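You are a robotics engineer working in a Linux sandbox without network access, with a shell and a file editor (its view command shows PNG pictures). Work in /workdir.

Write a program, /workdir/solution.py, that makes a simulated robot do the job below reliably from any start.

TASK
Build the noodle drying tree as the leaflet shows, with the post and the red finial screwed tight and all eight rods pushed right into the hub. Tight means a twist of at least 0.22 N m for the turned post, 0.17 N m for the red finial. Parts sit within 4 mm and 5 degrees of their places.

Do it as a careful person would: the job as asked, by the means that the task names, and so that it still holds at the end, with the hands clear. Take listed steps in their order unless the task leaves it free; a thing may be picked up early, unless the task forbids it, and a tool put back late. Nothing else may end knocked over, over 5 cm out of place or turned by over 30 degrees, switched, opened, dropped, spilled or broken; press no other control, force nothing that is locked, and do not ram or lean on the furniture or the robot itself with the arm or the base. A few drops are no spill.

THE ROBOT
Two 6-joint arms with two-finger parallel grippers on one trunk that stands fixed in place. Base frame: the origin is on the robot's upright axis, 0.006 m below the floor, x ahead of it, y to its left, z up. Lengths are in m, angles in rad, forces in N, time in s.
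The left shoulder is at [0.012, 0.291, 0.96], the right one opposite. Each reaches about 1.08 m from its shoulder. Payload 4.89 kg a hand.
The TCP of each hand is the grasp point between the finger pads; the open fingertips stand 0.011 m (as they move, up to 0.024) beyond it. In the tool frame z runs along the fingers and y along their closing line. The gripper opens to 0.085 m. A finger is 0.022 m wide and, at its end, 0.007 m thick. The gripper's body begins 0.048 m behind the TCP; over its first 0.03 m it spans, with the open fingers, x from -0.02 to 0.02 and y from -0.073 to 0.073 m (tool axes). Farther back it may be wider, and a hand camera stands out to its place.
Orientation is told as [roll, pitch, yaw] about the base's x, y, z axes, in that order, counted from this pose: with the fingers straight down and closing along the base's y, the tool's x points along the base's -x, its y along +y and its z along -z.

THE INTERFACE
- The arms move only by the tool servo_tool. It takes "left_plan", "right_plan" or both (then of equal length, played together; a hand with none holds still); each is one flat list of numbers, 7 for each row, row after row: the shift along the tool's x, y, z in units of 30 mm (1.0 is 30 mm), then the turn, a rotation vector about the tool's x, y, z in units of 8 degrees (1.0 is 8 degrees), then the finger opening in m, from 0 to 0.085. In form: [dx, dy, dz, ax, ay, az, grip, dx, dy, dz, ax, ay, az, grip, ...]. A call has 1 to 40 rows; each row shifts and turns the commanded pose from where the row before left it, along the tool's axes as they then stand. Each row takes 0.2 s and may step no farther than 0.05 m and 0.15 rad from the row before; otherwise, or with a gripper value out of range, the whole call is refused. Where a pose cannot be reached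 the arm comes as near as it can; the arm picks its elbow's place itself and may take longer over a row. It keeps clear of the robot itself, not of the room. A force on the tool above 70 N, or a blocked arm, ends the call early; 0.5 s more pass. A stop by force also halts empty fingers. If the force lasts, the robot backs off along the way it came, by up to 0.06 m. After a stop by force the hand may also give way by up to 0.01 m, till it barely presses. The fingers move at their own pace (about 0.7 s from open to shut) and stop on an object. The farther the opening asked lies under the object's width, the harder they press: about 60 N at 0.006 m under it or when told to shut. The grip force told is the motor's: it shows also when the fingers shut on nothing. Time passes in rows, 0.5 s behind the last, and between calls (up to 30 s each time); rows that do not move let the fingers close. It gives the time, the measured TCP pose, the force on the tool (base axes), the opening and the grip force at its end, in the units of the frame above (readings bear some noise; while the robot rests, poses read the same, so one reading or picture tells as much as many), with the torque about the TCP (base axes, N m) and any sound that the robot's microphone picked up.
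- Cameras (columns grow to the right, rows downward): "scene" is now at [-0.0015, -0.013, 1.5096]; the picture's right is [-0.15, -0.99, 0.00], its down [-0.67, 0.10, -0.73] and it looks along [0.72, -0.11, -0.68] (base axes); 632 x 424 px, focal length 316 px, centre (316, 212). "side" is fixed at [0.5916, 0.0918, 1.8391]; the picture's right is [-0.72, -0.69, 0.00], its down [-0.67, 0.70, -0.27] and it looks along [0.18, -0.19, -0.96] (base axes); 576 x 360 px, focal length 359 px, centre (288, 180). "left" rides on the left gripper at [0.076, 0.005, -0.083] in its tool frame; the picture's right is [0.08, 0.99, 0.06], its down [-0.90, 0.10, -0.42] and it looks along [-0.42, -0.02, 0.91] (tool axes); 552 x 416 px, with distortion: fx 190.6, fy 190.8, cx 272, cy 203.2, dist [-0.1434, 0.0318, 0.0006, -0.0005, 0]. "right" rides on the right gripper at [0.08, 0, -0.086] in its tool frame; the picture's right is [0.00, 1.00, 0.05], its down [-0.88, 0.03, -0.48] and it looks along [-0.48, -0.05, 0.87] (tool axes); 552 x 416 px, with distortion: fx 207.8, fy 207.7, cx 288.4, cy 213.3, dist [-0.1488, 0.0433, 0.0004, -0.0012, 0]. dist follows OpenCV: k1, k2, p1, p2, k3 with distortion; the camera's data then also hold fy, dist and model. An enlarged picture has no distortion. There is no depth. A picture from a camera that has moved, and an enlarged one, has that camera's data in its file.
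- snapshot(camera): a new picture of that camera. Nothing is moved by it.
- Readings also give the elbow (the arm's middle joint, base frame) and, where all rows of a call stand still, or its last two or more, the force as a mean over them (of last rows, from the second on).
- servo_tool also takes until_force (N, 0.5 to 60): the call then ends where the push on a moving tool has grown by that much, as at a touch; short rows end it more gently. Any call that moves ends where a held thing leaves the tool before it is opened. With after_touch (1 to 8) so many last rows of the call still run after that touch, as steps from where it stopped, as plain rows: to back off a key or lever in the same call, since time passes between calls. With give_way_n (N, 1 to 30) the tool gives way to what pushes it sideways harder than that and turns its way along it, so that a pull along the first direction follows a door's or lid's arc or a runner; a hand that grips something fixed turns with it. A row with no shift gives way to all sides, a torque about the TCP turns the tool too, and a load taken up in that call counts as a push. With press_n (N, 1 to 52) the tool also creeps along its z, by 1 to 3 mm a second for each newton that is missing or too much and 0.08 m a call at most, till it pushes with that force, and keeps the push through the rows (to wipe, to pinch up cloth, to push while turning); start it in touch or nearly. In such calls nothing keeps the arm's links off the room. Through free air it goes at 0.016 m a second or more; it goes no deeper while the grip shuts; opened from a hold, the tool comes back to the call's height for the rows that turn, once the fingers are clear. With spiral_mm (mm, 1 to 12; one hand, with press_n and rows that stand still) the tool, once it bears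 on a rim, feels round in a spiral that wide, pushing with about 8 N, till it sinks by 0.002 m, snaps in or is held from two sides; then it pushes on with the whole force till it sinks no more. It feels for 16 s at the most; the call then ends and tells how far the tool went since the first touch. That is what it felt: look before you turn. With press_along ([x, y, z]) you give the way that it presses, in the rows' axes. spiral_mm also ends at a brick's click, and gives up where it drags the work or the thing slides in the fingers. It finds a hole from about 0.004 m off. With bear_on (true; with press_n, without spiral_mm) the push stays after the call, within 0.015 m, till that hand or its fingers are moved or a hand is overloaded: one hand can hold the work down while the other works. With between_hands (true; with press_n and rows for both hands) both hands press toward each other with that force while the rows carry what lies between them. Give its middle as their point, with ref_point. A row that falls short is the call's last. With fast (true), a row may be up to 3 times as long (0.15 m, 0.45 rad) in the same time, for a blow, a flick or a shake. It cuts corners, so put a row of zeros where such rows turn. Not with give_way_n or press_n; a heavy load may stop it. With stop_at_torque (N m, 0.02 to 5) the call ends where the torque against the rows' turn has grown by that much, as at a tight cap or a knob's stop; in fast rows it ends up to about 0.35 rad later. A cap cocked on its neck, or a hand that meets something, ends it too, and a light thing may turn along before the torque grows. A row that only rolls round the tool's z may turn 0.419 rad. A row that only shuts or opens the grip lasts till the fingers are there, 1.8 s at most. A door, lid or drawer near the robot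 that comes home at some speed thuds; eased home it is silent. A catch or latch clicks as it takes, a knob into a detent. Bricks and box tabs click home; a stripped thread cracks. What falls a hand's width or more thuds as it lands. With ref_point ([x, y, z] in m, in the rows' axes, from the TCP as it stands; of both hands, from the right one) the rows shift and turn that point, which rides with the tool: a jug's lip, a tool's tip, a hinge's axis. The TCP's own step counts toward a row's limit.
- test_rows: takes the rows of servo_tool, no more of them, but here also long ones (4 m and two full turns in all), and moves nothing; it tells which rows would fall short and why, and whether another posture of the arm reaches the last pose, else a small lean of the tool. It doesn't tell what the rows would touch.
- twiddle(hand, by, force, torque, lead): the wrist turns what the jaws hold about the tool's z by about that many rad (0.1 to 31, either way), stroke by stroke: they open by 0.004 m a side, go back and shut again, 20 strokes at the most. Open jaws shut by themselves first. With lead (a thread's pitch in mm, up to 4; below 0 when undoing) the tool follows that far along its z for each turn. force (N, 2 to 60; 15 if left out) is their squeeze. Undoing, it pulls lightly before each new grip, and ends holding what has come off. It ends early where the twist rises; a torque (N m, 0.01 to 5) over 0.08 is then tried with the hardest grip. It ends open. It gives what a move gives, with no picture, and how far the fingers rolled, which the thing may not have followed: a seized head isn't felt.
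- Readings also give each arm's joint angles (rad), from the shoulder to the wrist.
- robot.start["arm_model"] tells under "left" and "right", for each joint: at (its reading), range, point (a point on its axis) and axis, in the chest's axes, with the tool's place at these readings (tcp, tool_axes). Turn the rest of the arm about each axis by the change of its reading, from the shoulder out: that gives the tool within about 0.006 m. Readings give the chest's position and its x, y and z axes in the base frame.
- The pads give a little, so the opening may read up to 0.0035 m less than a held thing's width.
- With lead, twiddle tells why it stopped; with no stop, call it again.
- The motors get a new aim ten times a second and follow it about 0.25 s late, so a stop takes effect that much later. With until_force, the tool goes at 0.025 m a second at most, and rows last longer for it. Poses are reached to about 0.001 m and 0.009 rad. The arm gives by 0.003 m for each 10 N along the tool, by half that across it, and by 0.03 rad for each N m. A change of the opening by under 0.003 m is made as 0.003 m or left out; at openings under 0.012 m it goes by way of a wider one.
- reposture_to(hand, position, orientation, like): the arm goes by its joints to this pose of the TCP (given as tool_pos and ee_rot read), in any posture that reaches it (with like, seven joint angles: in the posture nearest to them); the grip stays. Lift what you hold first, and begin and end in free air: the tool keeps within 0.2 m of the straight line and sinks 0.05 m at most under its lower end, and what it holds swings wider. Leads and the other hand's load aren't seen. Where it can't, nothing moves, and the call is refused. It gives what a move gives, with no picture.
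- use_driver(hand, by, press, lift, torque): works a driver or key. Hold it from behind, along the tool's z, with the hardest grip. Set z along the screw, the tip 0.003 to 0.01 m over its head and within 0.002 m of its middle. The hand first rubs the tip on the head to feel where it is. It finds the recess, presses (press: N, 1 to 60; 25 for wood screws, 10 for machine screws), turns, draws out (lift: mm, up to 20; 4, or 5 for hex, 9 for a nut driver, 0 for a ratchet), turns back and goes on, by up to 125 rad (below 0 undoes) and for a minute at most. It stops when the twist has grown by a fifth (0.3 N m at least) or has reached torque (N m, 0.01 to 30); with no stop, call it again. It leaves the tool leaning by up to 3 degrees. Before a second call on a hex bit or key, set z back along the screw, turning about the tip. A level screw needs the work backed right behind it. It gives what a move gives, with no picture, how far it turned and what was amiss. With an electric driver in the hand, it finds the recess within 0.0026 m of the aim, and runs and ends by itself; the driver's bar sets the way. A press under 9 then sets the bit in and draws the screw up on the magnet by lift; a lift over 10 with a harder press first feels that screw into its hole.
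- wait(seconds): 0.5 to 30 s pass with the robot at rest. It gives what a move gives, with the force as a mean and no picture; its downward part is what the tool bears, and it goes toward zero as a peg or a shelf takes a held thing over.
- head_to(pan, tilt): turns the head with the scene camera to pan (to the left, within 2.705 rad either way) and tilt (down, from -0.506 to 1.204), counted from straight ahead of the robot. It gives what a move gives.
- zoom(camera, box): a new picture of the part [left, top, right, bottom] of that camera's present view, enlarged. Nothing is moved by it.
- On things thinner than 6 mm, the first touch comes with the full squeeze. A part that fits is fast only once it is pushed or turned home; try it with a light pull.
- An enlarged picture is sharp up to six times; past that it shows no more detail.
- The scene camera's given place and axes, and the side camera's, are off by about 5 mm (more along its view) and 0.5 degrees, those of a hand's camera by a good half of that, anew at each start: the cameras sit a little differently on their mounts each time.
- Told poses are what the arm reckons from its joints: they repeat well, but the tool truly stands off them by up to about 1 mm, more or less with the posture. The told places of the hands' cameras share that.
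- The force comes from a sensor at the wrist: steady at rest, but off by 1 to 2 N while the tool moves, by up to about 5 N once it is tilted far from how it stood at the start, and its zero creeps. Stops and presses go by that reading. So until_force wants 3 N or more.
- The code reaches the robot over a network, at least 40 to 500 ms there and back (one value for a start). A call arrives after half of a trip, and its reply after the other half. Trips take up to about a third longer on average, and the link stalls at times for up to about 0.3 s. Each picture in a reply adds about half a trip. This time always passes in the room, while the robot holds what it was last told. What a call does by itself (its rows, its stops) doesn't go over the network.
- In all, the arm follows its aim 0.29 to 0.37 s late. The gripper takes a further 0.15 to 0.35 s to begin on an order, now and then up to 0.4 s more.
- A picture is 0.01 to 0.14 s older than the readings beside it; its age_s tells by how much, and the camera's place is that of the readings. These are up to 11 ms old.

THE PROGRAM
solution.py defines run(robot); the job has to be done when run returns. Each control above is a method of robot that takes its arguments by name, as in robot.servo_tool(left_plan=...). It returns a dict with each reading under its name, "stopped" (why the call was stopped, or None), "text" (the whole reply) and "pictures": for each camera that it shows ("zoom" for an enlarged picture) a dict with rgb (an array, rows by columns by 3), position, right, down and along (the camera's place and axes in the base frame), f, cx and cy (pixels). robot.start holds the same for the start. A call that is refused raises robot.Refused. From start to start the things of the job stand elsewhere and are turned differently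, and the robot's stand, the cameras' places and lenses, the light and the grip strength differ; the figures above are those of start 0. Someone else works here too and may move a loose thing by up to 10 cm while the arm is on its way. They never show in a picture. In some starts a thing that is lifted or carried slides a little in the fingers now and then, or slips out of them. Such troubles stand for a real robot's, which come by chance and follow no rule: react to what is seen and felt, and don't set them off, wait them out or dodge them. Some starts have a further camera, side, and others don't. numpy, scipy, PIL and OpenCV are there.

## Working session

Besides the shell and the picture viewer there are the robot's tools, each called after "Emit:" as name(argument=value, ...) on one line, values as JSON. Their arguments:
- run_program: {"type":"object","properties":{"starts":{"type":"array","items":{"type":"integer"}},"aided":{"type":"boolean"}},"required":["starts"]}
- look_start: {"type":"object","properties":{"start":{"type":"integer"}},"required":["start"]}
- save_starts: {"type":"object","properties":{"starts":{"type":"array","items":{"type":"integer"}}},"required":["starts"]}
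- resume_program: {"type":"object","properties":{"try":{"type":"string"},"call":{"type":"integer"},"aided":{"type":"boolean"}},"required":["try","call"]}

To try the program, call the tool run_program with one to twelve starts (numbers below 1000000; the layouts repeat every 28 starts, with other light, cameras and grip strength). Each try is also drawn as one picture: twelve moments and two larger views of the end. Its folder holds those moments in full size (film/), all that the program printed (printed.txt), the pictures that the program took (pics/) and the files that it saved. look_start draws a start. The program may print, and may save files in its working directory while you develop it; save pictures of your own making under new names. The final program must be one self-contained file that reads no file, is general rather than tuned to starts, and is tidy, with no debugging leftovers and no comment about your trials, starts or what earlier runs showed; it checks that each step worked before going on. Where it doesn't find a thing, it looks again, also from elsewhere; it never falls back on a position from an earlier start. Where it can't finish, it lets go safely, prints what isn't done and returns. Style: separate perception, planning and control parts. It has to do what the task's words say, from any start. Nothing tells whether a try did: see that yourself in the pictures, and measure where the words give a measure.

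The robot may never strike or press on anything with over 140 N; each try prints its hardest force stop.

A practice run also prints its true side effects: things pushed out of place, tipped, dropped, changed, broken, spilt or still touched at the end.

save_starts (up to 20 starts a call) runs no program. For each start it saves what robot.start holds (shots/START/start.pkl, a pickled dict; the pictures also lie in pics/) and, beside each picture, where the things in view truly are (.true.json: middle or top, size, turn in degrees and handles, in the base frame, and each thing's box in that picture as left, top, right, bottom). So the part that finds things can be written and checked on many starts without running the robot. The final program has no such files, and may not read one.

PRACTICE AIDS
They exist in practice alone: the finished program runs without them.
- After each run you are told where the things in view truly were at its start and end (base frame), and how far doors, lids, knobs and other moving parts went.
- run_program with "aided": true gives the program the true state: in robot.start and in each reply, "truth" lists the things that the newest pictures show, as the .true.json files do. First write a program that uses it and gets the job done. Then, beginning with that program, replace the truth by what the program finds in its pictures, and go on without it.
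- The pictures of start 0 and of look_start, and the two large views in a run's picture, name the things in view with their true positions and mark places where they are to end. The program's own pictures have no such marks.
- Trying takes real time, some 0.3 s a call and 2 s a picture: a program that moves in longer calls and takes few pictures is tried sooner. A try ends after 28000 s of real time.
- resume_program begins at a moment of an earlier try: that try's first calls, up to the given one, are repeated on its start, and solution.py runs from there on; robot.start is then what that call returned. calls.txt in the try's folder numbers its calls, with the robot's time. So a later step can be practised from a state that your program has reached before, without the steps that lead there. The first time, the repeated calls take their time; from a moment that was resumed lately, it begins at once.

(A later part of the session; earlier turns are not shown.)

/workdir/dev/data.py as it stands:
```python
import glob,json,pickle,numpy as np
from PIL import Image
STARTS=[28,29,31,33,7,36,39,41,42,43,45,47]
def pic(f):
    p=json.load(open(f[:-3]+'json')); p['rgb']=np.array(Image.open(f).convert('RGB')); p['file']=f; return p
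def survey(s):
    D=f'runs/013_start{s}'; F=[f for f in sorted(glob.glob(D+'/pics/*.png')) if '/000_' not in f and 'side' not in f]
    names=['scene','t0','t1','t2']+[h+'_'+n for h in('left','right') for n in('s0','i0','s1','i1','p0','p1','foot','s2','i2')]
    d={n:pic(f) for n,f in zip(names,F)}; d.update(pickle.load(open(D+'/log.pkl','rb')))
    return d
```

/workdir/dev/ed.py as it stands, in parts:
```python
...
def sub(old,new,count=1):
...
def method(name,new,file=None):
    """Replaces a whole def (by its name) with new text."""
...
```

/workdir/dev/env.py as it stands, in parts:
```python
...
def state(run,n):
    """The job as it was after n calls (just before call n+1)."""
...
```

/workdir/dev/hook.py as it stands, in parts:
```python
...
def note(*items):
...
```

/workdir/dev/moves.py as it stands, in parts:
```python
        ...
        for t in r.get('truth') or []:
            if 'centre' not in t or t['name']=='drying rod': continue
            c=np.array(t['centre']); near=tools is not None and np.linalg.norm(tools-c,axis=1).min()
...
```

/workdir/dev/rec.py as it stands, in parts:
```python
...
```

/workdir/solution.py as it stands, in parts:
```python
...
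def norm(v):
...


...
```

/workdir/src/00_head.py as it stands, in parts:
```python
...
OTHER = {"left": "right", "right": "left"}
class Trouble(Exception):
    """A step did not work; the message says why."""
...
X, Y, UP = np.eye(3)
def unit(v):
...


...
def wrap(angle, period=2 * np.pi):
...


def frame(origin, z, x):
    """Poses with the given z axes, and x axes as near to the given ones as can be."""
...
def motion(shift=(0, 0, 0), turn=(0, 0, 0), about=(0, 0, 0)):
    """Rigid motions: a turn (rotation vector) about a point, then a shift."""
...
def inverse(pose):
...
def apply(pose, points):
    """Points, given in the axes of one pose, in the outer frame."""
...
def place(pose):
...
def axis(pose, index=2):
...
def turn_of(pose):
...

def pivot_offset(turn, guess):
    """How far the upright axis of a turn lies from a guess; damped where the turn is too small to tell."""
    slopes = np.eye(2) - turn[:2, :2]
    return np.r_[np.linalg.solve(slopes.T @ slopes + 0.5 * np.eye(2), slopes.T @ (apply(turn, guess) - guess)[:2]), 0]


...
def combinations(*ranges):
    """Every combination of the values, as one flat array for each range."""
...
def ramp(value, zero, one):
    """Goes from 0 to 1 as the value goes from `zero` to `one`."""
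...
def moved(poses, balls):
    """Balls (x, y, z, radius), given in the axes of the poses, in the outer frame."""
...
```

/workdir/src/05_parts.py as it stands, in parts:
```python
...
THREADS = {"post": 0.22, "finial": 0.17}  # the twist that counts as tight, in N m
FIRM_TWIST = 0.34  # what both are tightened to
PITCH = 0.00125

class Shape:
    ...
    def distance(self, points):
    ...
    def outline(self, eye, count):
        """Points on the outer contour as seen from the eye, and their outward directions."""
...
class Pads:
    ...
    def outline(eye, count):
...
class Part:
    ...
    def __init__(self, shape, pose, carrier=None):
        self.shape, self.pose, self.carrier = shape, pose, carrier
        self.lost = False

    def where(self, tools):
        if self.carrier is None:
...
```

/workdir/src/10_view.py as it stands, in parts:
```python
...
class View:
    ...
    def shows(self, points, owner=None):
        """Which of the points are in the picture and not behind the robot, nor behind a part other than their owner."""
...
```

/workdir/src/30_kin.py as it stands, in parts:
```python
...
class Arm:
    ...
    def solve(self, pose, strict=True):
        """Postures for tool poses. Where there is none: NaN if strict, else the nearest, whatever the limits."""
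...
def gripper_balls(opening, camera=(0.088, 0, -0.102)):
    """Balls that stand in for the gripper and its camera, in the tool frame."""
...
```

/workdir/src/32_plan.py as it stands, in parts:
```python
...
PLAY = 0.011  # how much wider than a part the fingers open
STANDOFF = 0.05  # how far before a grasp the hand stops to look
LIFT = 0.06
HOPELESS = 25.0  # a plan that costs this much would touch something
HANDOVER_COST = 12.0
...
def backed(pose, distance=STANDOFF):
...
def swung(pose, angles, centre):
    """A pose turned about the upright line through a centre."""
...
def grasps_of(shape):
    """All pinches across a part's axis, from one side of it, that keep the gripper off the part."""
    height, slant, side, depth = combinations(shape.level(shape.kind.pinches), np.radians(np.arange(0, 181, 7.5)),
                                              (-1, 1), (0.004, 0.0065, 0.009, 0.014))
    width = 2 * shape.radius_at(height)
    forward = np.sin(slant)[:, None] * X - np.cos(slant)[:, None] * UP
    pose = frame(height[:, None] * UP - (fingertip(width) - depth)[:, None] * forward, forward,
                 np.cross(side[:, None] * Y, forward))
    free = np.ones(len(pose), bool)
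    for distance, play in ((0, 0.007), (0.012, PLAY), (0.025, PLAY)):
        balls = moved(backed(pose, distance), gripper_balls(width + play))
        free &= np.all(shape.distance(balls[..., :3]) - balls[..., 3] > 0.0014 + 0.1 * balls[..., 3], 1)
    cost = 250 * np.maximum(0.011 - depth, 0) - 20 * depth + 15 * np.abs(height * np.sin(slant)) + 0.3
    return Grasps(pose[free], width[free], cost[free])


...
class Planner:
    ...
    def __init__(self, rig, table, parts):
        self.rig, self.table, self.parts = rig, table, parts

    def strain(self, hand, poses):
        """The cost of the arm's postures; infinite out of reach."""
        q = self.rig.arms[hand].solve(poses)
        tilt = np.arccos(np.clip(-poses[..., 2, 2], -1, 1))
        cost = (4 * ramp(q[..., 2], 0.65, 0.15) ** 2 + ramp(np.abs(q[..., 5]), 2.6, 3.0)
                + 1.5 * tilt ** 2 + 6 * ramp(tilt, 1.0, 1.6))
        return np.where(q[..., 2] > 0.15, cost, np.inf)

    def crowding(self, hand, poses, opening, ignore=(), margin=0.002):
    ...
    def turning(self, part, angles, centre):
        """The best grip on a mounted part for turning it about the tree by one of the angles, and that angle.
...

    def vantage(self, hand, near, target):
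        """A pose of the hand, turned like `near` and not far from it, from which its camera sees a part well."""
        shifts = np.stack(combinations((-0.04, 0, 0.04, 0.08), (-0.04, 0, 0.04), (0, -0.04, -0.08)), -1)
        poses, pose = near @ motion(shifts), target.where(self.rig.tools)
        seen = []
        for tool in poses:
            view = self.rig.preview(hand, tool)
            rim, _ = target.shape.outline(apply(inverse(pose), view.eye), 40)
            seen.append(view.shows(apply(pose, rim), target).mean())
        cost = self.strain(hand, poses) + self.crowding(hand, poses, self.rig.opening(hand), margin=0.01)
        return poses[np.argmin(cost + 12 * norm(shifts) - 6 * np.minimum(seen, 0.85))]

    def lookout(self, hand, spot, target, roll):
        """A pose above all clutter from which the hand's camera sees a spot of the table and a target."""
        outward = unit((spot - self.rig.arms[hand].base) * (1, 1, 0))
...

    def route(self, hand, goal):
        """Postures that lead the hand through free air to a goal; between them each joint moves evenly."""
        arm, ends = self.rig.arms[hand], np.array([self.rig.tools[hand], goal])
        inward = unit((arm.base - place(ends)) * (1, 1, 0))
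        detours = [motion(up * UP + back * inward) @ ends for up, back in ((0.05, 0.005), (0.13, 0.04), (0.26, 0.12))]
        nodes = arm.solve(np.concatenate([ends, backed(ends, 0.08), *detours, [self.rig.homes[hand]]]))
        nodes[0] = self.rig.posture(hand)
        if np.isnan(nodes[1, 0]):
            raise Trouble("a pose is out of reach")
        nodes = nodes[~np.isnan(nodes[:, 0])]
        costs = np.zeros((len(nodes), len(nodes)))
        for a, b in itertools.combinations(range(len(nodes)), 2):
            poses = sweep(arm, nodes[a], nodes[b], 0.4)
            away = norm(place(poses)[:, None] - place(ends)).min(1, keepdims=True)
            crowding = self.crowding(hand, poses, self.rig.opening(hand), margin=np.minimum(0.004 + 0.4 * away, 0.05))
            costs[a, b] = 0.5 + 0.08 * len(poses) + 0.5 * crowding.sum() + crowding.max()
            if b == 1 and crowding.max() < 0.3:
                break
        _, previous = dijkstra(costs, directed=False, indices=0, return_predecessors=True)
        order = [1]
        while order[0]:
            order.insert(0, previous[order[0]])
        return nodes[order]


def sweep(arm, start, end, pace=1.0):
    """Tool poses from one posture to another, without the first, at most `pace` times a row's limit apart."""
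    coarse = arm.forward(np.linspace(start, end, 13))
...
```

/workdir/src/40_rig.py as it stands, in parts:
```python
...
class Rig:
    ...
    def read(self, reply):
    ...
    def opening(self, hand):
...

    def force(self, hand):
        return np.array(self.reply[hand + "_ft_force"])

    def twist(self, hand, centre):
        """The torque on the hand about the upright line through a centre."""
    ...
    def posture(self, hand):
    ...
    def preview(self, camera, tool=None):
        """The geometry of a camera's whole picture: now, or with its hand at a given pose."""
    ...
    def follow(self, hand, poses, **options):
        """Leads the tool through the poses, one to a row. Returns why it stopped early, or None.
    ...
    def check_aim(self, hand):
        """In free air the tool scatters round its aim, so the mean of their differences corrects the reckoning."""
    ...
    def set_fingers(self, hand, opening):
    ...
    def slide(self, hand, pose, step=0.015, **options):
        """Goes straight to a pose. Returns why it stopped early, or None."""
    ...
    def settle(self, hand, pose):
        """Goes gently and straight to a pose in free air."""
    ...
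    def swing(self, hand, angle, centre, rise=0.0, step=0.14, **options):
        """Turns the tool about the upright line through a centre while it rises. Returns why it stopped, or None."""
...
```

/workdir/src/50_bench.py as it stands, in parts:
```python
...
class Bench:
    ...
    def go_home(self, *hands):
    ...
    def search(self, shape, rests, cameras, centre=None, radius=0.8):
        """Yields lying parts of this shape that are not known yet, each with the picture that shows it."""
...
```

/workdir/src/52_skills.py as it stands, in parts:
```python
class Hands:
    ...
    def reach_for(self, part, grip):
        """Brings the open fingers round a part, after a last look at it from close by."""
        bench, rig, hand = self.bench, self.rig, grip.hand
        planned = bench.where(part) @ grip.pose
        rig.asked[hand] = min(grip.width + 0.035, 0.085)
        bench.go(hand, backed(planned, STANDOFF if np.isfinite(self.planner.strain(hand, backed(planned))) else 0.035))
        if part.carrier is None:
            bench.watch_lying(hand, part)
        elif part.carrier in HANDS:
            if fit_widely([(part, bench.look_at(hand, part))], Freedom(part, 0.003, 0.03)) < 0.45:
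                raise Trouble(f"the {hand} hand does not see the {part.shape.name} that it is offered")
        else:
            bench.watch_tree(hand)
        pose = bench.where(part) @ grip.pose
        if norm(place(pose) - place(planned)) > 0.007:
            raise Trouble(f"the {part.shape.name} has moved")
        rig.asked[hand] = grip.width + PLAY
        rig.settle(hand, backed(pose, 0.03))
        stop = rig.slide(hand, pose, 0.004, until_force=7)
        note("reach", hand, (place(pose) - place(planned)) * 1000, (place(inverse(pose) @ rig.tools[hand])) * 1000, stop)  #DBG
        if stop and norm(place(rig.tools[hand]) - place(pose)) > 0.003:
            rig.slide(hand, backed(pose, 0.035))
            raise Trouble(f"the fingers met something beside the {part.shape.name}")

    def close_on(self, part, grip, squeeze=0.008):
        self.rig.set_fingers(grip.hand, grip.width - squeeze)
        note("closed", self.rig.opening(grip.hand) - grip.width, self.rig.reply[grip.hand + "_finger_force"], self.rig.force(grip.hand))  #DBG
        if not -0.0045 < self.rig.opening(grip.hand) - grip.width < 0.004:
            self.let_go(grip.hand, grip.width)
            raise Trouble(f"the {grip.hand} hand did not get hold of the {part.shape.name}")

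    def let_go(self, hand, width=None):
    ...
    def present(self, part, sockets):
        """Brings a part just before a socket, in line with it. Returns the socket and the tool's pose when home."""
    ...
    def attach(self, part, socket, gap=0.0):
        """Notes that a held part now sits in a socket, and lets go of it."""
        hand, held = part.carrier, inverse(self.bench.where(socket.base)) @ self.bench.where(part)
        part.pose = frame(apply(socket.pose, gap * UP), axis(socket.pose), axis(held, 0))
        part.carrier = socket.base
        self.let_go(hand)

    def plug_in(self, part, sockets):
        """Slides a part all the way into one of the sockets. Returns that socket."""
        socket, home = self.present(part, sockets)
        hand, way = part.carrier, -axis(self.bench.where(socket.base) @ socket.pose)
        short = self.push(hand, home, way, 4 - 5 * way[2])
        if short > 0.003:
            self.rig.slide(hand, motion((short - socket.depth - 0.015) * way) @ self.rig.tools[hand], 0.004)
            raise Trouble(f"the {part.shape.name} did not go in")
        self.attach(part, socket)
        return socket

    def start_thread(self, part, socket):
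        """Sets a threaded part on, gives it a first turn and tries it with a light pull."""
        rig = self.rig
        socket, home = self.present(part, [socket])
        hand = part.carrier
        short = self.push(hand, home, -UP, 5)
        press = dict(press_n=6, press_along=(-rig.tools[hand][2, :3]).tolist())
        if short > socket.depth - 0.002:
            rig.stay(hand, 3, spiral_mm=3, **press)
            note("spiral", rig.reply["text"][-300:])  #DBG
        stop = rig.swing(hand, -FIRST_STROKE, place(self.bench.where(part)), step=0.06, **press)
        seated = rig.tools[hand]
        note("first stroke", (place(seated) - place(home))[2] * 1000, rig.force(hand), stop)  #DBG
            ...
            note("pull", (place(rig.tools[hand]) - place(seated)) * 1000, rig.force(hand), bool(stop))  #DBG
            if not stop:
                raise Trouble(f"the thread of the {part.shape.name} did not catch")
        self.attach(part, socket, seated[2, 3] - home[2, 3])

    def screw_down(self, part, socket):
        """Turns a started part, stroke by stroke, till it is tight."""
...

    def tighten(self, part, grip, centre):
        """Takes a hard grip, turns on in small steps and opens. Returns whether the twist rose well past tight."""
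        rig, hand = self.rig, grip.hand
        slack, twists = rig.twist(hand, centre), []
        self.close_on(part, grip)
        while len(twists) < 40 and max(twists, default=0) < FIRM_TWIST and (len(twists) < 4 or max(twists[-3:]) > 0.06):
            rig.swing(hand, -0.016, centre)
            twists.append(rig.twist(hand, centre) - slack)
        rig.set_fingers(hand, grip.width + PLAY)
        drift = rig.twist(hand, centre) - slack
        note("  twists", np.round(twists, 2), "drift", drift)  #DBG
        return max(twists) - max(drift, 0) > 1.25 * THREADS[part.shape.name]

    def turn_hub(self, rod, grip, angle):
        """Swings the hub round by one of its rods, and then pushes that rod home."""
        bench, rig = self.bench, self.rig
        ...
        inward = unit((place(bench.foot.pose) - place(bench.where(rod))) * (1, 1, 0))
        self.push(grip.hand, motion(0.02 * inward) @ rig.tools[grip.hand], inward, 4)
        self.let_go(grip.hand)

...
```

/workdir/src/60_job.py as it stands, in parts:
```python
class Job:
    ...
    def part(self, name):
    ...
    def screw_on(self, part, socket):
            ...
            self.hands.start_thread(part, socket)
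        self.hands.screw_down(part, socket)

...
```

```bash
cd /workdir && sed -i "s/t\['name'\]=='drying rod'/t['name'] in('drying rod','rod rest')/" dev/moves.py && python3 dev/rec.py 017_start39 528 531 400 | cut -c1-600; grep survey runs/017_start39/log.txt; python3 - <<'E'
import sys; sys.path.insert(0,'dev')
from env import *
j=state('017_start39',528); b=j.bench
rod=[p for p in b.parts if p.carrier=='right'][0]
print(repr(axis(b.where(rod))), repr(place(b.where(b.parts[2]))-place(b.where(rod))), repr(rod.pose))
E
```

```text
528 r 3 [10.5  0.2  0.5] [-0.001 -0.015  0.002] 0.0041  | t 1024.5 [0.7821, -0.2083, 0.9607] [-0.7, 1.3, -0.2] [-0.16, -0.08, 0.04] 0.0115 85.8 
      ["right joints allow a turn about the tool's z of: [5.76, -0.175]"]
529 r 30 [34.9  0.1 -0.5] [-0.001 -0.001  0.001] 0.0041 {'until_force': np.float64(4.0)} | t 1026.5 [0.788, -0.209, 0.9616] [-2.0, 1.1, 1.0] [-0.14, -0.14, 0.01] 0.0115 85.5 stopped in row 7 (right hand): the force on the tool changed by as much as was asked; the commanded pose now lies on the row's line, as far along as the tool got
      ["right joints allow a turn about the tool's z of: [5.76, -0.175]", "stopped in row 7 (right hand): the force on the tool changed by as much as was asked; the commanded pose now lies on the row's line, as far along as the tool got"]
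530 r 25 [29.7  0.1 -0.4] [-0.001 -0.001  0.001] 0.0041 {'until_force': np.float64(4.0)} | t 1027.8 [0.788, -0.2089, 0.9616] [-1.7, 1.1, 0.7] [-0.12, -0.14, 0.03] 0.0115 86.0 stopped in row 3 (right hand): the force on the tool changed by as much as was asked; the commanded pose now lies on the row's line, as far along as the tool got
      ["right joints allow a turn about the tool's z of: [5.76, -0.175]", "stopped in row 3 (right hand): the force on the tool changed by as much as was asked; the commanded pose now lies on the row's line, as far along as the tool got"]
531 r 5 [-16.   -0.2  -0.7] [ 0.002  0.004 -0.002] 0.0041  | t 1029.5 [0.7722, -0.2069, 0.9618] [0.0, 1.4, 0.1] [-0.14, -0.01, 0.01] 0.0115 84.9 
      ["right joints allow a turn about the tool's z of: [5.76, -0.175]"]
[50] survey 1.011 0.7468 ((foot [ 0.915 -0.233  0.762]) (post [ 1.051 -0.083  0.766]) (hub [ 0.945 -0.394  0.769]) (finial [ 0.736 -0.239  0.762])) 12
array([ 0.9899, -0.1416,  0.0036]) array([ 0.1337, -0.0199,  0.0093]) array([[ 0.0127,  0.0019,  0.9999, -0.0016],
       [-0.001 , -1.    ,  0.0019,  0.0001],
       [ 0.9999, -0.001 , -0.0127,  0.015 ],
       [ 0.    ,  0.    ,  0.    ,  1.    ]])
```

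```bash
cd /workdir && cat > dev/e20.py <<'E'
import numpy as np
from scipy.spatial.transform import Rotation as R
def run(robot):
    H='right'; S={'r':robot.start}
    way=np.array([0.9899,-0.1416,0.0]); up=np.array([0,0,1.]); lat=np.cross(up,way); B=np.array([way,lat,up])
    Rt=R.from_euler('xyz',S['r'][H+'_ee_rot']).as_matrix()@np.diag([-1,1,-1])
    P=lambda:B@(np.array(S['r'][H+'_tool_pos'])-p0)*1000
    F=lambda:B@np.array(S['r'][H+'_ft_force'])
    M=lambda:B@np.array(S['r'][H+'_moment'])
    p0=np.array([0.788,-0.209,0.9612])-0.0018*way   # tip at the face
    aim=P()
    def go(t,step,hold=0,**o):
        nonlocal aim
        t=np.array(t,float); n=int(np.linalg.norm(t-aim)/step)+1; d=Rt.T@B.T@(t-aim)/n/30
        S['r']=robot.servo_tool(right_plan=[*map(float,d),0,0,0,0.0041]*n+[0,0,0,0,0,0,0.0041]*hold,**o)
        if S['r']['stopped']: u=(t-aim)/np.linalg.norm(t-aim); aim=aim+u*((P()-aim)@u)
        else: aim=t
        return S['r']['stopped']
    np.set_printoptions(precision=1,suppress=True)
    for l,v in [(0,0),(0,1),(0,2),(0,3),(0,-1),(0,-2),(0,-3),(0,-4),(0,-5),(0,-1),(1.2,-1),(2.4,-1),(3.6,-1),(0,-1),(-1.5,-1),(-3,-1),(0,-1)]:
        go((-5,l,v),6,2); f0,m0,s=F(),M(),P()
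        stop=go((10,l,v),1.2,until_force=4); a=P(); out=f'{l} {v} start {s[1:]} stall {a}'
        if stop:
            for k in range(2):
                go(aim+(1.2,0,0),2,3); out+=f' | {P()} F {F()-f0} M/85mm {(M()-m0)[1:]/.085}'
                if (F()-f0)[0]<-5: break
        else: out+=f' F {F()-f0}'
        print(out); go((-5,l,v),4)
E
cp dev/e20.py solution.py
```

```text
(no output)
```

Emit:
resume_program(try="runs/017_start39", call=531, aided=true)

```text
start 39: the program ran to its end; ended at 1158 s after 81 calls; force stops 0; side effects: tree rod4 is still touched; picture: runs/018_start39/film.png
truly, at the start (base frame, m): marble foot middle [0.914, -0.233, 0.761], turned -115.0 degrees; eight-sided hub middle [0.945, -0.395, 0.769], turned -59.0 degrees; drying rod middle [0.922, 0.204, 0.77], turned 74.0 degrees; drying rod middle [0.91, 0.161, 0.77], turned 74.0 degrees; drying rod middle [0.898, 0.121, 0.77], turned 74.0 degrees; drying rod middle [0.885, 0.076, 0.77], turned 74.0 degrees; drying rod middle [0.77, -0.524, 0.77], turned 65.0 degrees; drying rod middle [0.752, -0.564, 0.77], turned 65.0 degrees; drying rod middle [0.733, -0.605, 0.77], turned 65.0 degrees; drying rod middle [0.715, -0.645, 0.77], turned -115.0 degrees; turned post middle [1.05, -0.083, 0.765], turned 80.0 degrees; red finial middle [0.736, -0.24, 0.761], turned -90.0 degrees; tonic water can middle [0.599, -0.432, 0.804], turned -39.0 degrees; rod rest middle [0.743, -0.583, 0.759], turned -115.0 degrees; rod rest middle [0.904, 0.141, 0.759], turned -106.0 degrees; post block middle [0.951, -0.037, 0.787], turned -61.0 degrees
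truly, at the end (base frame, m): marble foot middle [0.914, -0.233, 0.761], turned -115.0 degrees; eight-sided hub middle [0.915, -0.233, 0.956], turned -53.0 degrees; drying rod middle [0.922, 0.204, 0.77], turned 74.0 degrees; drying rod middle [0.91, 0.161, 0.77], turned 74.0 degrees; drying rod middle [0.898, 0.121, 0.77], turned 74.0 degrees; drying rod middle [0.885, 0.076, 0.77], turned 74.0 degrees; drying rod middle [0.781, -0.214, 0.945], turned -98.0 degrees; drying rod middle [0.979, -0.317, 0.944], turned 39.0 degrees; drying rod middle [0.901, -0.338, 0.944], turned -7.0 degrees; drying rod middle [0.83, -0.296, 0.944], turned 126.0 degrees; turned post middle [0.914, -0.233, 0.877], turned 17.0 degrees; red finial middle [0.914, -0.233, 0.993], turned -92.0 degrees; post block middle [0.951, -0.037, 0.787], turned -61.0 degrees; tonic water can middle [0.599, -0.432, 0.804], turned -39.0 degrees; leaflet middle [1.148, -0.341, 0.875], turned -103.0 degrees; rod rest middle [0.904, 0.141, 0.759], turned -106.0 degrees
[0.5 0.1] stall [1.6 0.5 0.5] | [1.7 0.6 0.2] F [-3.8 -0.1  2. ] M/85mm [-1.4  0. ] | [1.8 0.7 0.4] F [-7.  -0.4  3.1] M/85mm [-1.  -0.6]
0 1 start [0.1 0.8] stall [2.2 0.6 1. ] | [2.5 0.5 1.2] F [-2.7 -0.1  0.9] M/85mm [-0.8  0.4] | [4.5 0.7 0.8] F [-0.4 -0.3  1.2] M/85mm [-1.8  0.2]
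0 2 start [0.6 1.8] stall [10.5 -0.3  1.9] F [-1.2  0.5 -0.3]
0 3 start [0.6 2.7] stall [10.9  0.7  1.6] F [-0.7 -0.2  0.4]
0 -1 start [ 0.5 -1.2] stall [ 0.3  0.4 -1.2] | [ 0.4  0.4 -1.1] F [-3.8 -0.4  0.2] M/85mm [-0.5 -0.5] | [ 0.5  0.4 -1. ] F [-7.3 -0.6  0.3] M/85mm [-0.4 -0.7]
0 -2 start [ 0.  -2.6] stall [ 0.6  0.1 -3.1] | [ 0.8  0.3 -2.7] F [-3.9  0.  -0.1] M/85mm [ 0.7 -0.5] | [ 0.9  0.3 -2.6] F [-7.2 -0.2  0.3] M/85mm [ 0.7 -0.9]
0 -3 start [-0.2 -2.8] stall [ 0.3 -0.1 -4.1] | [ 0.4 -0.1 -4. ] F [-4.4 -0.   0.5] M/85mm [-1.2  0.2] | [ 0.5  0.  -3.9] F [-8.1  0.1  0.9] M/85mm [-0.9 -0.1]
0 -4 start [ 0.7 -3.9] stall [ 0.5 -0.2 -4.6] | [ 0.6 -0.2 -4.5] F [-3.8 -0.3  0.6] M/85mm [-0.5  0.1] | [ 0.5  0.4 -4.3] F [-8.3 -1.3  1. ] M/85mm [-0.3 -1.4]
0 -5 start [-0.1 -5.9] stall [ 0.2  0.3 -5.3] | [ 0.3  0.3 -5.3] F [-3.3 -0.3  0.5] M/85mm [ 0.1 -0.6] | [ 0.4  0.3 -5.1] F [-7.1 -0.4  1.1] M/85mm [ 0.1 -0.9]
0 -1 start [-0.1 -1. ] stall [ 0.5 -0.1 -1.4] | [ 0.6 -0.1 -1.3] F [-4.  -0.6  0.9] M/85mm [-0.4  0. ] | [ 0.7  0.  -1.2] F [-7.5 -0.4  1.4] M/85mm [-0.3 -0.5]
1.2 -1 start [ 1.8 -1.5] stall [ 0.3  1.  -1.4] | [ 0.4  1.  -1.3] F [-3.7  0.2  0. ] M/85mm [-0.  -0.1] | [ 0.5  1.  -1.2] F [-7.   0.1  0.7] M/85mm [ 0.5 -0.7]
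2.4 -1 start [ 2.7 -1.6] stall [ 0.5  2.8 -1.6] | [ 0.6  2.9 -1.5] F [-3.8  0.4  0.3] M/85mm [-0.6  0.2] | [ 0.7  3.  -1.5] F [-7.1  0.1  0.9] M/85mm [-0.3 -0.1]
3.6 -1 start [ 3.3 -1.7] stall [ 0.6  4.1 -1.7] | [ 0.8  4.1 -1.6] F [-3.8  0.4  0.1] M/85mm [-0.2  0. ] | [ 0.9  4.2 -1.5] F [-6.8  0.3  0.4] M/85mm [ 0.1 -0.4]
0 -1 start [ 0.4 -1.2] stall [ 0.6  0.  -1.8] | [ 0.7  0.  -1.7] F [-3.5 -1.   0.6] M/85mm [ 0.4 -0.6] | [ 0.8  0.2 -1.6] F [-6.9 -1.1  0.8] M/85mm [ 1.  -0.9]
-1.5 -1 start [-1.3 -1.3] stall [ 0.6 -1.5 -1.6] | [ 0.7 -1.4 -1.5] F [-4.1  0.   0.9] M/85mm [-1.  -0.1] | [ 0.8 -1.4 -1.3] F [-8.  -0.   1.2] M/85mm [-0.8 -0.6]
-3 -1 start [-2.6 -1.6] stall [ 0.3 -3.2 -1.7] | [ 0.4 -3.2 -1.7] F [-3.9 -0.1  0.6] M/85mm [-1.1 -0.2] | [ 0.5 -3.2 -1.6] F [-7.3 -0.2  0.6] M/85mm [-0.3 -1.2]
0 -1 start [ 0.  -1.3] stall [ 0.5  0.3 -1.9] | [ 0.6  0.3 -1.8] F [-3.8  0.4  0.1] M/85mm [ 0.1 -0.1] | [ 0.7  0.5 -1.6] F [-7.3  0.2  1. ] M/85mm [-0.  -0.4]
```

```bash
cd /workdir
cat > dev/gaps.py <<'E'
# usage: python3 dev/gaps.py RUN... -> measured gaps at the last check, and true ones
import sys,pickle,re,numpy as np
for run in sys.argv[1:]:
    st,C=pickle.load(open(f'runs/{run}/record.pkl','rb')); L=open(f'runs/{run}/log.txt').read(); S=pickle.load(open(f'runs/{run}/states.pkl','rb'))[-1]['parts']
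    G=re.findall(r'\[(\d+)\] gap rod (\S+) (\S+)',L)[-8:]
    if not G: continue
    T=C[int(G[-1][0])-1][2]['truth']; foot=[t for t in T if t['name']=='marble foot'][0]; s=float(re.search(r'survey (\S+)',L)[1]); hub=np.array([t for t in T if 'hub' in t['name']][0]['centre'])
    W=lambda i:S[i][2] if S[i][3] is None else W(S[i][3])@S[i][2]
    R=np.array([t['centre'] for t in T if t['name']=='drying rod']); out=[]
    for g,i in zip(G,[i for i,p in enumerate(S) if p[0]=='rod']):
        c=R[np.argmin(np.linalg.norm(R-W(i)[:3,3],axis=1))]; out.append(f'{float(g[1]):.2f}:{float(g[2]):.1f}/{np.linalg.norm((c-hub)[:2])*1000-103.5*s:.1f}')
    print(run,*out)
E
python3 dev/gaps.py 017_start{28,31,33,42,43}; grep -h "tight, gap\|twists" runs/017_start{28,31,43}/log.txt | cut -c1-200; ls runs | grep 013; cat dev/data.py dev/plan1.py | head -70
```

```text
017_start28 0.99:-0.3/1.1 1.00:0.3/0.6 1.00:1.2/1.1 0.91:0.8/1.9 0.97:1.1/0.5 0.91:-0.4/1.5 1.00:0.8/0.5 1.00:1.2/1.5
017_start31 0.95:-0.2/1.2 0.96:0.7/0.6 0.93:1.1/0.8 1.00:1.3/-0.0 0.99:0.0/0.8 0.95:-0.1/-0.0 1.00:0.6/0.1 0.99:1.1/0.6
017_start33 0.98:1.8/1.6 0.99:0.2/0.4 1.00:0.7/1.0 0.98:1.1/0.7 0.99:-0.5/0.7 1.00:0.2/0.9 1.00:0.3/1.3 0.98:2.4/2.0
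017_start42 1.00:1.1/0.8 0.93:-0.1/0.4 0.95:0.2/1.7 0.99:-1.4/0.4 1.00:0.9/1.1 0.91:0.0/1.7 0.98:0.0/0.7 1.00:0.6/1.3
017_start43 0.98:0.0/0.6 0.98:-1.2/0.9 0.95:0.6/1.1 0.99:0.7/0.5 0.98:0.7/0.6 1.00:0.9/0.8 1.00:0.9/0.2 0.99:1.1/0.3
[149]   twists [0.13 0.13 0.12 0.13 0.13 0.15 0.13 0.14 0.14 0.13 0.14 0.14 0.13 0.14 0.14 0.14 0.13 0.12 0.12 0.11 0.12 0.1  0.14 0.14 0.16 0.14 0.14 0.15 0.14 0.14 0.13 0.14 0.13 0.14 0.14 0.14 0.14
[197]   twists [0.14 0.13 0.14 0.14 0.12 0.13 0.12 0.14 0.15 0.13 0.11 0.14 0.13 0.13 0.11 0.11 0.1  0.09 0.09 0.08 0.08 0.07 0.07 0.06 0.06 0.06 0.15 0.14 0.13 0.11 0.11 0.14 0.12 0.13 0.11 0.14 0.13
[245]   twists [0.16 0.15 0.16 0.15 0.16 0.17 0.15 0.16 0.16 0.16 0.17 0.16 0.15 0.16 0.16 0.16 0.16 0.16 0.17 0.15 0.28 0.24 0.22 0.22 0.3  0.26 0.25 0.29 0.23 0.23 0.31 0.27 0.27 0.26 0.25 0.25 0.24
[245] tight, gap left 0
[338]   twists [-0.01 -0.01 -0.02 -0.02] drift -2.03e-05
[376]   twists [0.13 0.14 0.14 0.07 0.15 0.14 0.14 0.13 0.15 0.09 0.14 0.14 0.15 0.13 0.08 0.17 0.19 0.2  0.19 0.21 0.21 0.2  0.21 0.2  0.21 0.21 0.2  0.21 0.23 0.51] drift -0.01001
[376] tight, gap left 0.3928
[135]   twists [0.16 0.16 0.16 0.17 0.17 0.18 0.18 0.17 0.17 0.17 0.18 0.18 0.19 0.19 0.19 0.2  0.18 0.19 0.18 0.19 0.2  0.2  0.2  0.21 0.21 0.21 0.2  0.2  0.21 0.21 0.22 0.22 0.2  0.21 0.21 0.21 0.2 
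[183]   twists [0.16 0.17 0.16 0.17 0.16 0.17 0.17 0.17 0.18 0.17 0.17 0.18 0.18 0.18 0.18 0.18 0.18 0.19 0.18 0.2  0.19 0.19 0.2  0.2  0.19 0.2  0.18 0.2  0.19 0.18 0.2  0.2  0.21 0.18 0.18 0.17 0.21
[217]   twists [0.17 0.19 0.18 0.18 0.12 0.23 0.21 0.23 0.22 0.23 0.25 0.24 0.23 0.25 0.25 0.23 0.26 0.25 0.27 0.25 0.27 0.26 0.26 0.24 0.24 0.34] drift 0.0003008
[217] tight, gap left 0
[337]   twists [0.15 0.19 0.21 0.21 0.21 0.11 0.23 0.25 0.24 0.25 0.27 0.25 0.26 0.26 0.25 0.26 0.26 0.26 0.28 0.28 0.26 0.27 0.28 0.28 0.27 0.26 0.27 0.37] drift -0.0001415
[337] tight, gap left 0.4483
[106]   twists [0.02 0.02 0.02 0.04] drift -5.823e-05
[118]   twists [-0.01 -0.    0.01 -0.  ] drift -3.714e-05
[166]   twists [0.18 0.17 0.17 0.17 0.17 0.17 0.16 0.16 0.15 0.15 0.14 0.15 0.15 0.14 0.14 0.14 0.14 0.14 0.14 0.18 0.17 0.16 0.17 0.16 0.16 0.16 0.16 0.15 0.16 0.15 0.15 0.14 0.14 0.14 0.13 0.13 0.14
[178]   twists [-0.    0.01  0.01  0.02] drift 6.468e-05
[208]   twists [0.21 0.21 0.22 0.21 0.24 0.25 0.26 0.27 0.29 0.25 0.26 0.31 0.29 0.27 0.3  0.28 0.28 0.26 0.29 0.27 0.32 0.34] drift 3.432e-05
[208] tight, gap left 0
[300]   twists [-0.01 -0.01 -0.01 -0.01] drift -0.009878
[348]   twists [0.16 0.17 0.18 0.17 0.17 0.16 0.16 0.15 0.15 0.14 0.15 0.17 0.17 0.17 0.17 0.17 0.16 0.16 0.16 0.16 0.14 0.14 0.14 0.14 0.13 0.14 0.18 0.17 0.17 0.17 0.18 0.18 0.17 0.16 0.17 0.16 0.15
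[396]   twists [0.16 0.16 0.16 0.16 0.16 0.15 0.13 0.14 0.14 0.14 0.12 0.13 0.12 0.12 0.16 0.16 0.16 0.16 0.15 0.14 0.15 0.14 0.14 0.14 0.13 0.13 0.14 0.12 0.13 0.12 0.12 0.16 0.16 0.16 0.15 0.15 0.15
[444]   twists [0.16 0.16 0.17 0.16 0.17 0.16 0.16 0.16 0.16 0.17 0.17 0.17 0.16 0.16 0.16 0.16 0.16 0.16 0.17 0.17 0.17 0.16 0.16 0.16 0.16 0.16 0.16 0.17 0.2  0.28 0.27 0.27 0.26 0.27 0.26 0.26 0.27
[444] tight, gap left 0.7131
013_start28
013_start29
013_start31
013_start33
013_start36
013_start39
013_start41
013_start42
013_start43
013_start45
013_start47
013_start7
import glob,json,pickle,numpy as np
from PIL import Image
STARTS=[28,29,31,33,7,36,39,41,42,43,45,47]
def pic(f):
    p=json.load(open(f[:-3]+'json')); p['rgb']=np.array(Image.open(f).convert('RGB')); p['file']=f; return p
def survey(s):
    D=f'runs/013_start{s}'; F=[f for f in sorted(glob.glob(D+'/pics/*.png')) if '/000_' not in f and 'side' not in f]
    names=['scene','t0','t1','t2']+[h+'_'+n for h in('left','right') for n in('s0','i0','s1','i1','p0','p1','foot','s2','i2')]
    d={n:pic(f) for n,f in zip(names,F)}; d.update(pickle.load(open(D+'/log.pkl','rb')))
    return d
from env import *
class FR: pass
def world(s):
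    d=survey(s); tb,parts,sz,st=pickle.load(open(f'tmp/world{s}.pkl','rb')); r=FR()
    r.start={**st,'pictures':{c:pic(f'runs/013_start{s}/pics/000_{c}.png') for c in('scene',)+HANDS}}
    j=Job(r); j.bench.table.__dict__.update(tb); sh={n:Shape(n,sz) for n in KINDS}
    j.bench.parts+=[Part(sh[n],p) for n,p in parts]; j.bench.foot=j.part('foot'); j.rig.tools=dict(j.rig.homes); return j
tilt=lambda T:int(np.degrees(np.arccos(min(1,-T[2,2]))))
for s in map(int,sys.argv[1:]) if sys.argv[1:] else STARTS:
    j=world(s); P=j.planner; t0=time.time(); out=[]
    for n,so in(('post',j.socket_for("post", "foot", 30, 12, 12)),('hub',j.socket_for("hub", "post", 166.8, 0, 55.2)),('finial',j.socket_for("finial", "hub", 44, 0, 11.2)),('rod',None)):
        p=j.part(n); S=[so] if so else j.holes(); g=P.pick(p,S)
        if g.hand is None: out.append(n+' NONE')
        else:
            out.append(f'| {n} {g.hand[0]} {g.cost:.1f} t{tilt(p.pose@g.pose)} z{(place(g.pose)[2]+p.shape.half)*1000:.0f}')
            for k in range(4):
                p.pose,p.carrier=inverse(g.pose),g.hand; j.rig.reply[g.hand+'_opening']=g.width
                c,_,T=j.hands.plan_mounting(p,S)
                if c<HANDOVER_COST+2: out.append(f'mount {c:.1f} t{tilt(T)}'); break
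                try: o,g=P.handover(p,S); out.append(f'HO {g.cost:.1f}')
                except Trouble as e: out.append('noHO'); break
        if so: p.pose,p.carrier=so.pose,so.base
        if n in THREADS:
            g,a=P.turning(p,(-3.,-2.2,-1.5,-.9),place(j.bench.foot.pose),8); out.append(f'scr {g.hand and g.hand[0]} {g.cost:.1f} {a} t{g.hand and tilt(j.bench.where(p)@g.pose)}')
    print(s,*out,round(time.time()-t0))
```

```bash
cd /workdir && cp -r src tmp/src_ctx4_start && python3 - <<'E'
import sys; sys.path.insert(0,'dev')
from ed import *
# --- planner
sub('LIFT = 0.06\n','')
sub('''        free &= np.all(shape.distance(balls[..., :3]) - balls[..., 3] > 0.0014 + 0.1 * balls[..., 3], 1)
''','''        free &= np.all(shape.distance(balls[..., :3]) - balls[..., 3] > 0.0014 + 0.1 * balls[..., 3], 1)
    balls = moved(pose, gripper_balls(width))
    free &= np.all(shape.distance(balls[..., :3]) - balls[..., 3] > -0.001, 1)
''')
sub('''        self.rig, self.table, self.parts = rig, table, parts

    def strain(self, hand, poses):
        """The cost of the arm's postures; infinite out of reach."""
''','''        self.rig, self.table, self.parts = rig, table, parts
        self.shunned = []  # tool poses at which something has just gone wrong

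    def strain(self, hand, poses):
        """The cost of the arm's postures; infinite out of reach."""
''')
sub('''        return np.where(q[..., 2] > 0.15, cost, np.inf)
''','''        for pose in self.shunned:
            cost = cost + 3 * np.all(np.abs(poses - pose) < (0.25, 0.25, 0.25, 0.012), (-1, -2))
        return np.where(q[..., 2] > 0.15, cost, np.inf)
''')
method('vantage','''
    def vantage(self, hand, near, target):
        """A pose of the hand, turned like `near` and not far from it, from which its camera sees a part well."""
        shifts = np.stack(combinations((-0.04, 0, 0.04, 0.08), (-0.04, 0, 0.04), (0, -0.04, -0.08)), -1)
        poses, pose = near @ motion(shifts), target.where(self.rig.tools)
        seen = []
        for tool in poses:
            view = self.rig.preview(hand, tool)
            eye = apply(inverse(pose), view.eye)
            shown = view.shows(apply(pose, target.shape.outline(eye, 40)[0]), target)
            seen.append(shown.sum() / max(len(shown), 1) * ramp(norm(eye), 0.07, 0.11))
        cost = self.strain(hand, poses) + self.crowding(hand, poses, self.rig.opening(hand), margin=0.02)
        return poses[np.argmin(cost + 12 * norm(shifts) - 6 * np.minimum(seen, 0.85))]
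''')
method('route','''
    def route(self, hand, goal):
        """Postures that lead the hand to a goal, each joint moving evenly between them, and whether the way is narrow."""
        arm, ends = self.rig.arms[hand], np.array([self.rig.tools[hand], goal])
        inward = unit((arm.base - place(ends)) * (1, 1, 0))
        detours = [motion(up * UP + back * inward) @ ends for up, back in ((0.05, 0.005), (0.13, 0.04), (0.26, 0.12))]
        nodes = arm.solve(np.concatenate([ends, backed(ends, 0.08), *detours, [self.rig.homes[hand]]]))
        nodes[0] = self.rig.posture(hand)
        if np.isnan(nodes[1, 0]):
            raise Trouble("a pose is out of reach")
        nodes = nodes[~np.isnan(nodes[:, 0])]
        costs, worst = np.zeros((2, len(nodes), len(nodes)))
        for a, b in itertools.combinations(range(len(nodes)), 2):
            poses = sweep(arm, nodes[a], nodes[b], 0.4)
            away = norm(place(poses)[:, None] - place(ends)).min(1, keepdims=True)
            crowding = self.crowding(hand, poses, self.rig.opening(hand), margin=np.minimum(0.004 + 0.4 * away, 0.05))
            costs[a, b] = 0.5 + 0.08 * len(poses) + 0.5 * crowding.sum() + crowding.max()
            worst[a, b] = worst[b, a] = crowding.max()
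            if b == 1 and crowding.max() < 0.3:
                break
        _, previous = dijkstra(costs, directed=False, indices=0, return_predecessors=True)
        order = [1]
        while order[0]:
            order.insert(0, previous[order[0]])
        if worst[order[:-1], order[1:]].max() > 2: note("route", hand, order, worst[order[:-1], order[1:]])  #DBG
        return nodes[order], worst[order[:-1], order[1:]].max() > 5
''')
method('travel','''
    def travel(self, hand, postures, warily):
        """Goes through free air from posture to posture; warily means slowly, ready to stop at a touch."""
        legs = [sweep(self.arms[hand], start, end) for start, end in zip(postures, postures[1:])]
        stop = self.follow(hand, np.concatenate([np.concatenate([leg, leg[-1:]]) for leg in legs]),
                           **(dict(until_force=9) if warily else {}))
        if stop:
            raise Trouble(f"the {hand} hand was stopped on its way: {stop}")
        self.check_aim(hand)
''')
# --- skills
sub('''        self.lost = False

    def where''','''        self.seat = None  # once mounted: the pose on its carrier at which it is fully home
        self.lost = False

    def where''')
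sub('''            rig.slide(hand, backed(pose, 0.035))
            raise Trouble(f"the fingers met''','''            rig.slide(hand, backed(pose, 0.035))
            self.planner.shunned.append(pose)
            raise Trouble(f"the fingers met''')
sub('''            self.let_go(grip.hand, grip.width)
            raise Trouble(f"the {grip.hand} hand did not''','''            self.planner.shunned.append(self.rig.tools[grip.hand])
            self.let_go(grip.hand, max(grip.width, self.rig.opening(grip.hand)))
            raise Trouble(f"the {grip.hand} hand did not''')
method('push','''
    def push(self, hand, home, way):
        """Pushes gently toward the tool's home pose till it gets no farther. Returns how far short of home it stops."""
        rig = self.rig
        short = (place(home) - place(rig.tools[hand])) @ way
        for _ in range(6):
            stop = rig.slide(hand, motion(0.01 * way) @ home, 0.0012, until_force=float(4 - 3 * way[2]))
            before, short = short, (place(home) - place(rig.tools[hand])) @ way
            note("push", apply(inverse(frame(place(home), -way, UP + .1 * X)), place(rig.tools[hand])) * 1000, rig.force(hand), bool(stop))  #DBG
            if not stop or before - short < 0.0006:
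                break
        return short

    def sideways_push(self, hand, way, idle):
        """Leans on what has stopped the tool; returns the direction in which that pushes it aside, if it does."""
        rig = self.rig
        rig.follow(hand, np.array([motion(0.0012 * way) @ rig.aims[hand]] * 4))
        force = rig.force(hand) - idle
        aside = force - (force @ way) * way
        note("lean", force @ way, aside)  #DBG
        return unit(aside) if norm(aside) > max(-0.27 * force @ way, 0.5) else None

    def work_in(self, hand, home, socket):
        """Pushes a held part into a socket: it yields to a chamfer, and feels about if it meets the rim.

        Returns whether the part came to a stop at its home.
        """
        rig, seat = self.rig, self.bench.where(socket.base) @ socket.pose
        way, idle = -axis(seat), rig.force(hand)
        for offset in ((0, 0), (2.5, 0), (-2.5, 0), (0, 2.5), (0, -2.5), (5, 0), (-5, 0)):
            aim = motion(seat[:3, :2] @ offset / 1000) @ home
            for nudges in range(4):
                if nudges or any(offset):
                    rig.slide(hand, motion(-(short + 0.002) * way) @ aim, 0.002)
                short = self.push(hand, aim, way)
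                if short < 0.003:
                    return short > -0.008
                aside = self.sideways_push(hand, way, idle)
                rig.slide(hand, motion(-0.003 * way) @ rig.aims[hand])
                if aside is None:
                    break
                aim = motion(0.0013 * aside) @ aim
            if short < 0.7 * socket.depth:
                break
        return False
''')
sub('''        part.carrier = socket.base
''','''        part.carrier, part.seat = socket.base, socket.pose
''')
method('plug_in','''
    def plug_in(self, part, sockets):
        """Slides a part all the way into one of the sockets."""
        socket, home = self.present(part, sockets)
        rig, hand, out = self.rig, part.carrier, axis(self.bench.where(socket.base) @ socket.pose)
        if not self.work_in(hand, home, socket) or not rig.holds(hand):
            inside = socket.depth + (place(home) - place(rig.tools[hand])) @ out
            rig.slide(hand, motion((inside + 0.015) * out) @ rig.tools[hand], 0.004)
            self.planner.shunned.append(home)
            raise Trouble(f"the {part.shape.name} did not go in")
        rig.slide(hand, motion(-0.0007 * out) @ rig.aims[hand])
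        self.attach(part, socket)
''')
sub('self.push(hand, home, -UP, 5)','self.push(hand, home, -UP)')
sub('''            if not stop:
                raise Trouble(f"the thread''','''            if not stop or not rig.holds(hand):
                raise Trouble(f"the thread''')
sub('''    def force(self, hand):''','''    def holds(self, hand):
        """Whether something keeps the fingers from shutting as far as asked."""
        return self.opening(hand) > self.asked[hand] + 0.002

    def force(self, hand):''')
method('screw_down','''
    def screw_down(self, part):
        """Turns a started part, stroke by stroke, till it is tight."""
        bench, rig = self.bench, self.rig
        grip, stroke = self.planner.turning(part, (-5.0, -3.0, -2.2, -1.5, -0.9), place(bench.foot.pose))
        note("screw", grip.hand, grip.cost, stroke, grip.width, grip.hand and axis(grip.pose))  #DBG
        if grip.cost > HOPELESS + 10:
            raise Trouble(f"no hand can turn the {part.shape.name}")
        hand = grip.hand
        bench.go_home(OTHER[hand])
        self.reach_for(part, grip)
        start, centre = bench.where(part) @ grip.pose, place(bench.foot.pose)
        snug = tight = False
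        for _ in range(6 + int(60 / -stroke)):
            rig.settle(hand, start)
            if snug:
                snug, tight = False, self.tighten(part, grip, centre)
                if tight:
                    break
            else:
                snug, sunk, felt = self.spin_down(part, grip, stroke, centre)
                start, centre = motion(felt - sunk * UP) @ start, centre + felt
            rig.swing(hand, angle_near(start @ inverse(rig.tools[hand]), -stroke / 2), centre)
        self.let_go(hand, grip.width)
        if not tight:
            self.planner.shunned.append(start)
            raise Trouble(f"the {part.shape.name} does not get tight")
        note("tight, gap left", (part.pose[2, 3] - part.seat[2, 3]) * 1000)  #DBG
        part.pose = part.seat

    def spin_down(self, part, grip, stroke, centre):
        """One stroke with a soft grip.

        Returns whether the twist rose, how far the part sank, and how far off the centre its axis was felt to be.
        """
        rig, hand = self.rig, grip.hand
        self.close_on(part, grip, squeeze=0.003)
        gripped = rig.tools[hand]
        stop = rig.swing(hand, stroke, centre, LEAD * stroke, stop_at_torque=0.11)
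        turn = rig.tools[hand] @ inverse(gripped)
        sunk = min(-LEAD * angle_near(turn, stroke / 2), part.pose[2, 3] - part.seat[2, 3])
        note("stroke", angle_near(turn, stroke / 2), rig.twist(hand, centre), rig.force(hand), pivot_offset(turn, centre) * 1000, bool(stop))  #DBG
        part.pose = motion(-sunk * UP) @ part.pose
        rig.set_fingers(hand, grip.width + PLAY)
        return bool(stop), sunk, pivot_offset(turn, centre)
''')
method('tighten','''
    def tighten(self, part, grip, centre):
        """Takes a hard grip, winds the twist up in small steps and opens. Returns whether it rose well past tight."""
        rig, hand = self.rig, grip.hand
        slack, twists = rig.twist(hand, centre), [0.0]
        self.close_on(part, grip)
        while len(twists) < 45 and twists[-1] < FIRM_TWIST and (len(twists) < 5 or max(twists[-3:]) > 0.06):
            step = min(WIND_UP * (FIRM_TWIST + 0.1 - twists[-1]), 0.018)
            rig.follow(hand, swung(rig.aims[hand], [-step] * 3, centre))
            twists.append(rig.twist(hand, centre) - slack)
        rig.set_fingers(hand, grip.width + PLAY)
        drift = rig.twist(hand, centre) - slack
        note("  twists", np.round(twists, 2), "drift", drift)  #DBG
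        return max(twists) - max(drift, 0) > 1.25 * THREADS[part.shape.name]
''')
sub('PITCH = 0.00125','WIND_UP = 0.065  # how far arm and grip give to a twist, in rad for each N m\nLEAD = 0.00125 / (2 * np.pi)  # how far a thread sinks for each rad')
sub('''def pivot_offset(''','''def angle_near(turn, guess):
    """The angle of a turn about an upright axis, counted so that it lies within half a turn of a guess."""
    return guess + wrap(turn_of(turn)[2] - guess)


def pivot_offset(''')
sub('''        self.push(grip.hand, motion(0.02 * inward) @ rig.tools[grip.hand], inward, 4)
''','''        self.push(grip.hand, motion(0.015 * inward) @ rig.tools[grip.hand], inward)
        rig.slide(grip.hand, motion(0.0007 * inward) @ rig.aims[grip.hand])
''')
sub('self.hands.screw_down(part, socket)','self.hands.screw_down(part)')
E
sed -i 's/(-3.,-2.2,-1.5,-.9),place(j.bench.foot.pose),8)/(-5.,-3.,-2.2,-1.5,-.9),place(j.bench.foot.pose))/' dev/plan1.py; python3 dev/plan1.py
```

```text
28 | post l 11.4 t38 z136 mount 5.4 t59 scr r 0.0 -5.0 t0 | hub r 3.0 t7 z49 mount 1.0 t7 | finial r 1.4 t0 z30 mount 0.7 t0 scr r 0.0 -5.0 t0 | rod r 4.0 t20 z79 mount 0.1 t0 3
29 | post l 12.4 t14 z89 HO 5.4 mount 3.2 t22 scr l 0.6 -5.0 t0 | hub r 3.2 t14 z52 mount 1.1 t14 | finial r 1.5 t14 z30 mount 0.8 t14 scr l 0.0 -5.0 t0 | rod l 0.4 t7 z81 mount -0.2 t7 3
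31 | post l 5.0 t53 z142 mount 3.3 t37 scr l 0.8 -5.0 t0 | hub r 2.5 t14 z50 mount 1.1 t14 | finial r 1.6 t14 z30 mount 0.9 t14 scr l 1.7 -5.0 t0 | rod l 0.4 t7 z82 mount -0.2 t7 2
33 | post r 13.8 t36 z11 HO 4.9 mount 2.3 t37 scr l 0.1 -5.0 t0 | hub r 3.3 t14 z51 mount 1.1 t14 | finial r 1.7 t14 z30 mount 0.9 t14 scr l 0.1 -5.0 t0 | rod l 0.7 t14 z97 mount -0.2 t15 3
7 | post l 12.1 t0 z105 HO 5.0 mount 3.1 t14 scr l 0.6 -5.0 t0 | hub r 3.0 t14 z50 mount 1.6 t14 | finial r 1.9 t22 z30 mount 1.0 t22 scr l 0.0 -5.0 t0 | rod l 0.5 t7 z82 mount -0.2 t7 5
36 | post l 15.8 t30 z59 HO 4.1 mount 2.9 t37 scr l 3.7 -2.2 t7 hub NONE | finial r 2.3 t22 z31 mount 1.3 t22 scr l 4.3 -1.5 t14 | rod l 0.5 t0 z89 mount -0.1 t0 3
39 | post r 16.5 t35 z56 HO 13.7 mount 10.3 t59 scr r 2.1 -5.0 t0 | hub r 3.3 t14 z53 mount 1.2 t14 | finial r 1.7 t15 z26 mount 0.9 t14 scr r 3.9 -1.5 t7 | rod r 1.1 t16 z103 mount -0.1 t7 4
41 | post l 4.9 t45 z79 mount 2.7 t44 scr l 0.7 -5.0 t0 | hub l 3.3 t14 z51 mount 1.1 t14 | finial l 0.9 t7 z26 mount 0.7 t7 scr l 0.1 -5.0 t0 | rod l 0.4 t7 z90 mount -0.2 t7 2
42 | post r 5.9 t53 z163 mount 3.7 t37 scr r 0.0 -5.0 t0 | hub r 2.5 t7 z50 mount 1.1 t7 | finial r 1.5 t7 z30 mount 0.8 t7 scr r 0.7 -5.0 t0 | rod r 0.5 t7 z79 mount -0.2 t7 3
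43 | post l 4.7 t38 z90 mount 3.4 t52 scr l 0.6 -5.0 t0 | hub l 3.8 t29 z52 mount 1.3 t29 | finial l 1.5 t14 z26 mount 0.8 t14 scr l 0.0 -5.0 t0 | rod l 0.4 t7 z86 mount -0.3 t7 2
45 | post l 7.7 t36 z68 mount 4.8 t59 scr l 0.7 -5.0 t0 | hub l 3.7 t22 z53 mount 1.3 t22 | finial l 2.1 t22 z30 mount 1.2 t22 scr l 0.1 -5.0 t0 | rod l 1.7 t24 z87 mount 0.0 t0 3
47 | post l 5.6 t40 z83 mount 3.3 t52 scr l 1.3 -5.0 t0 | hub r 3.5 t22 z54 mount 1.2 t22 | finial l 0.9 t14 z27 mount 0.7 t14 scr l 0.1 -5.0 t0 | rod r 0.0 t0 z91 mount -0.2 t4 2
```

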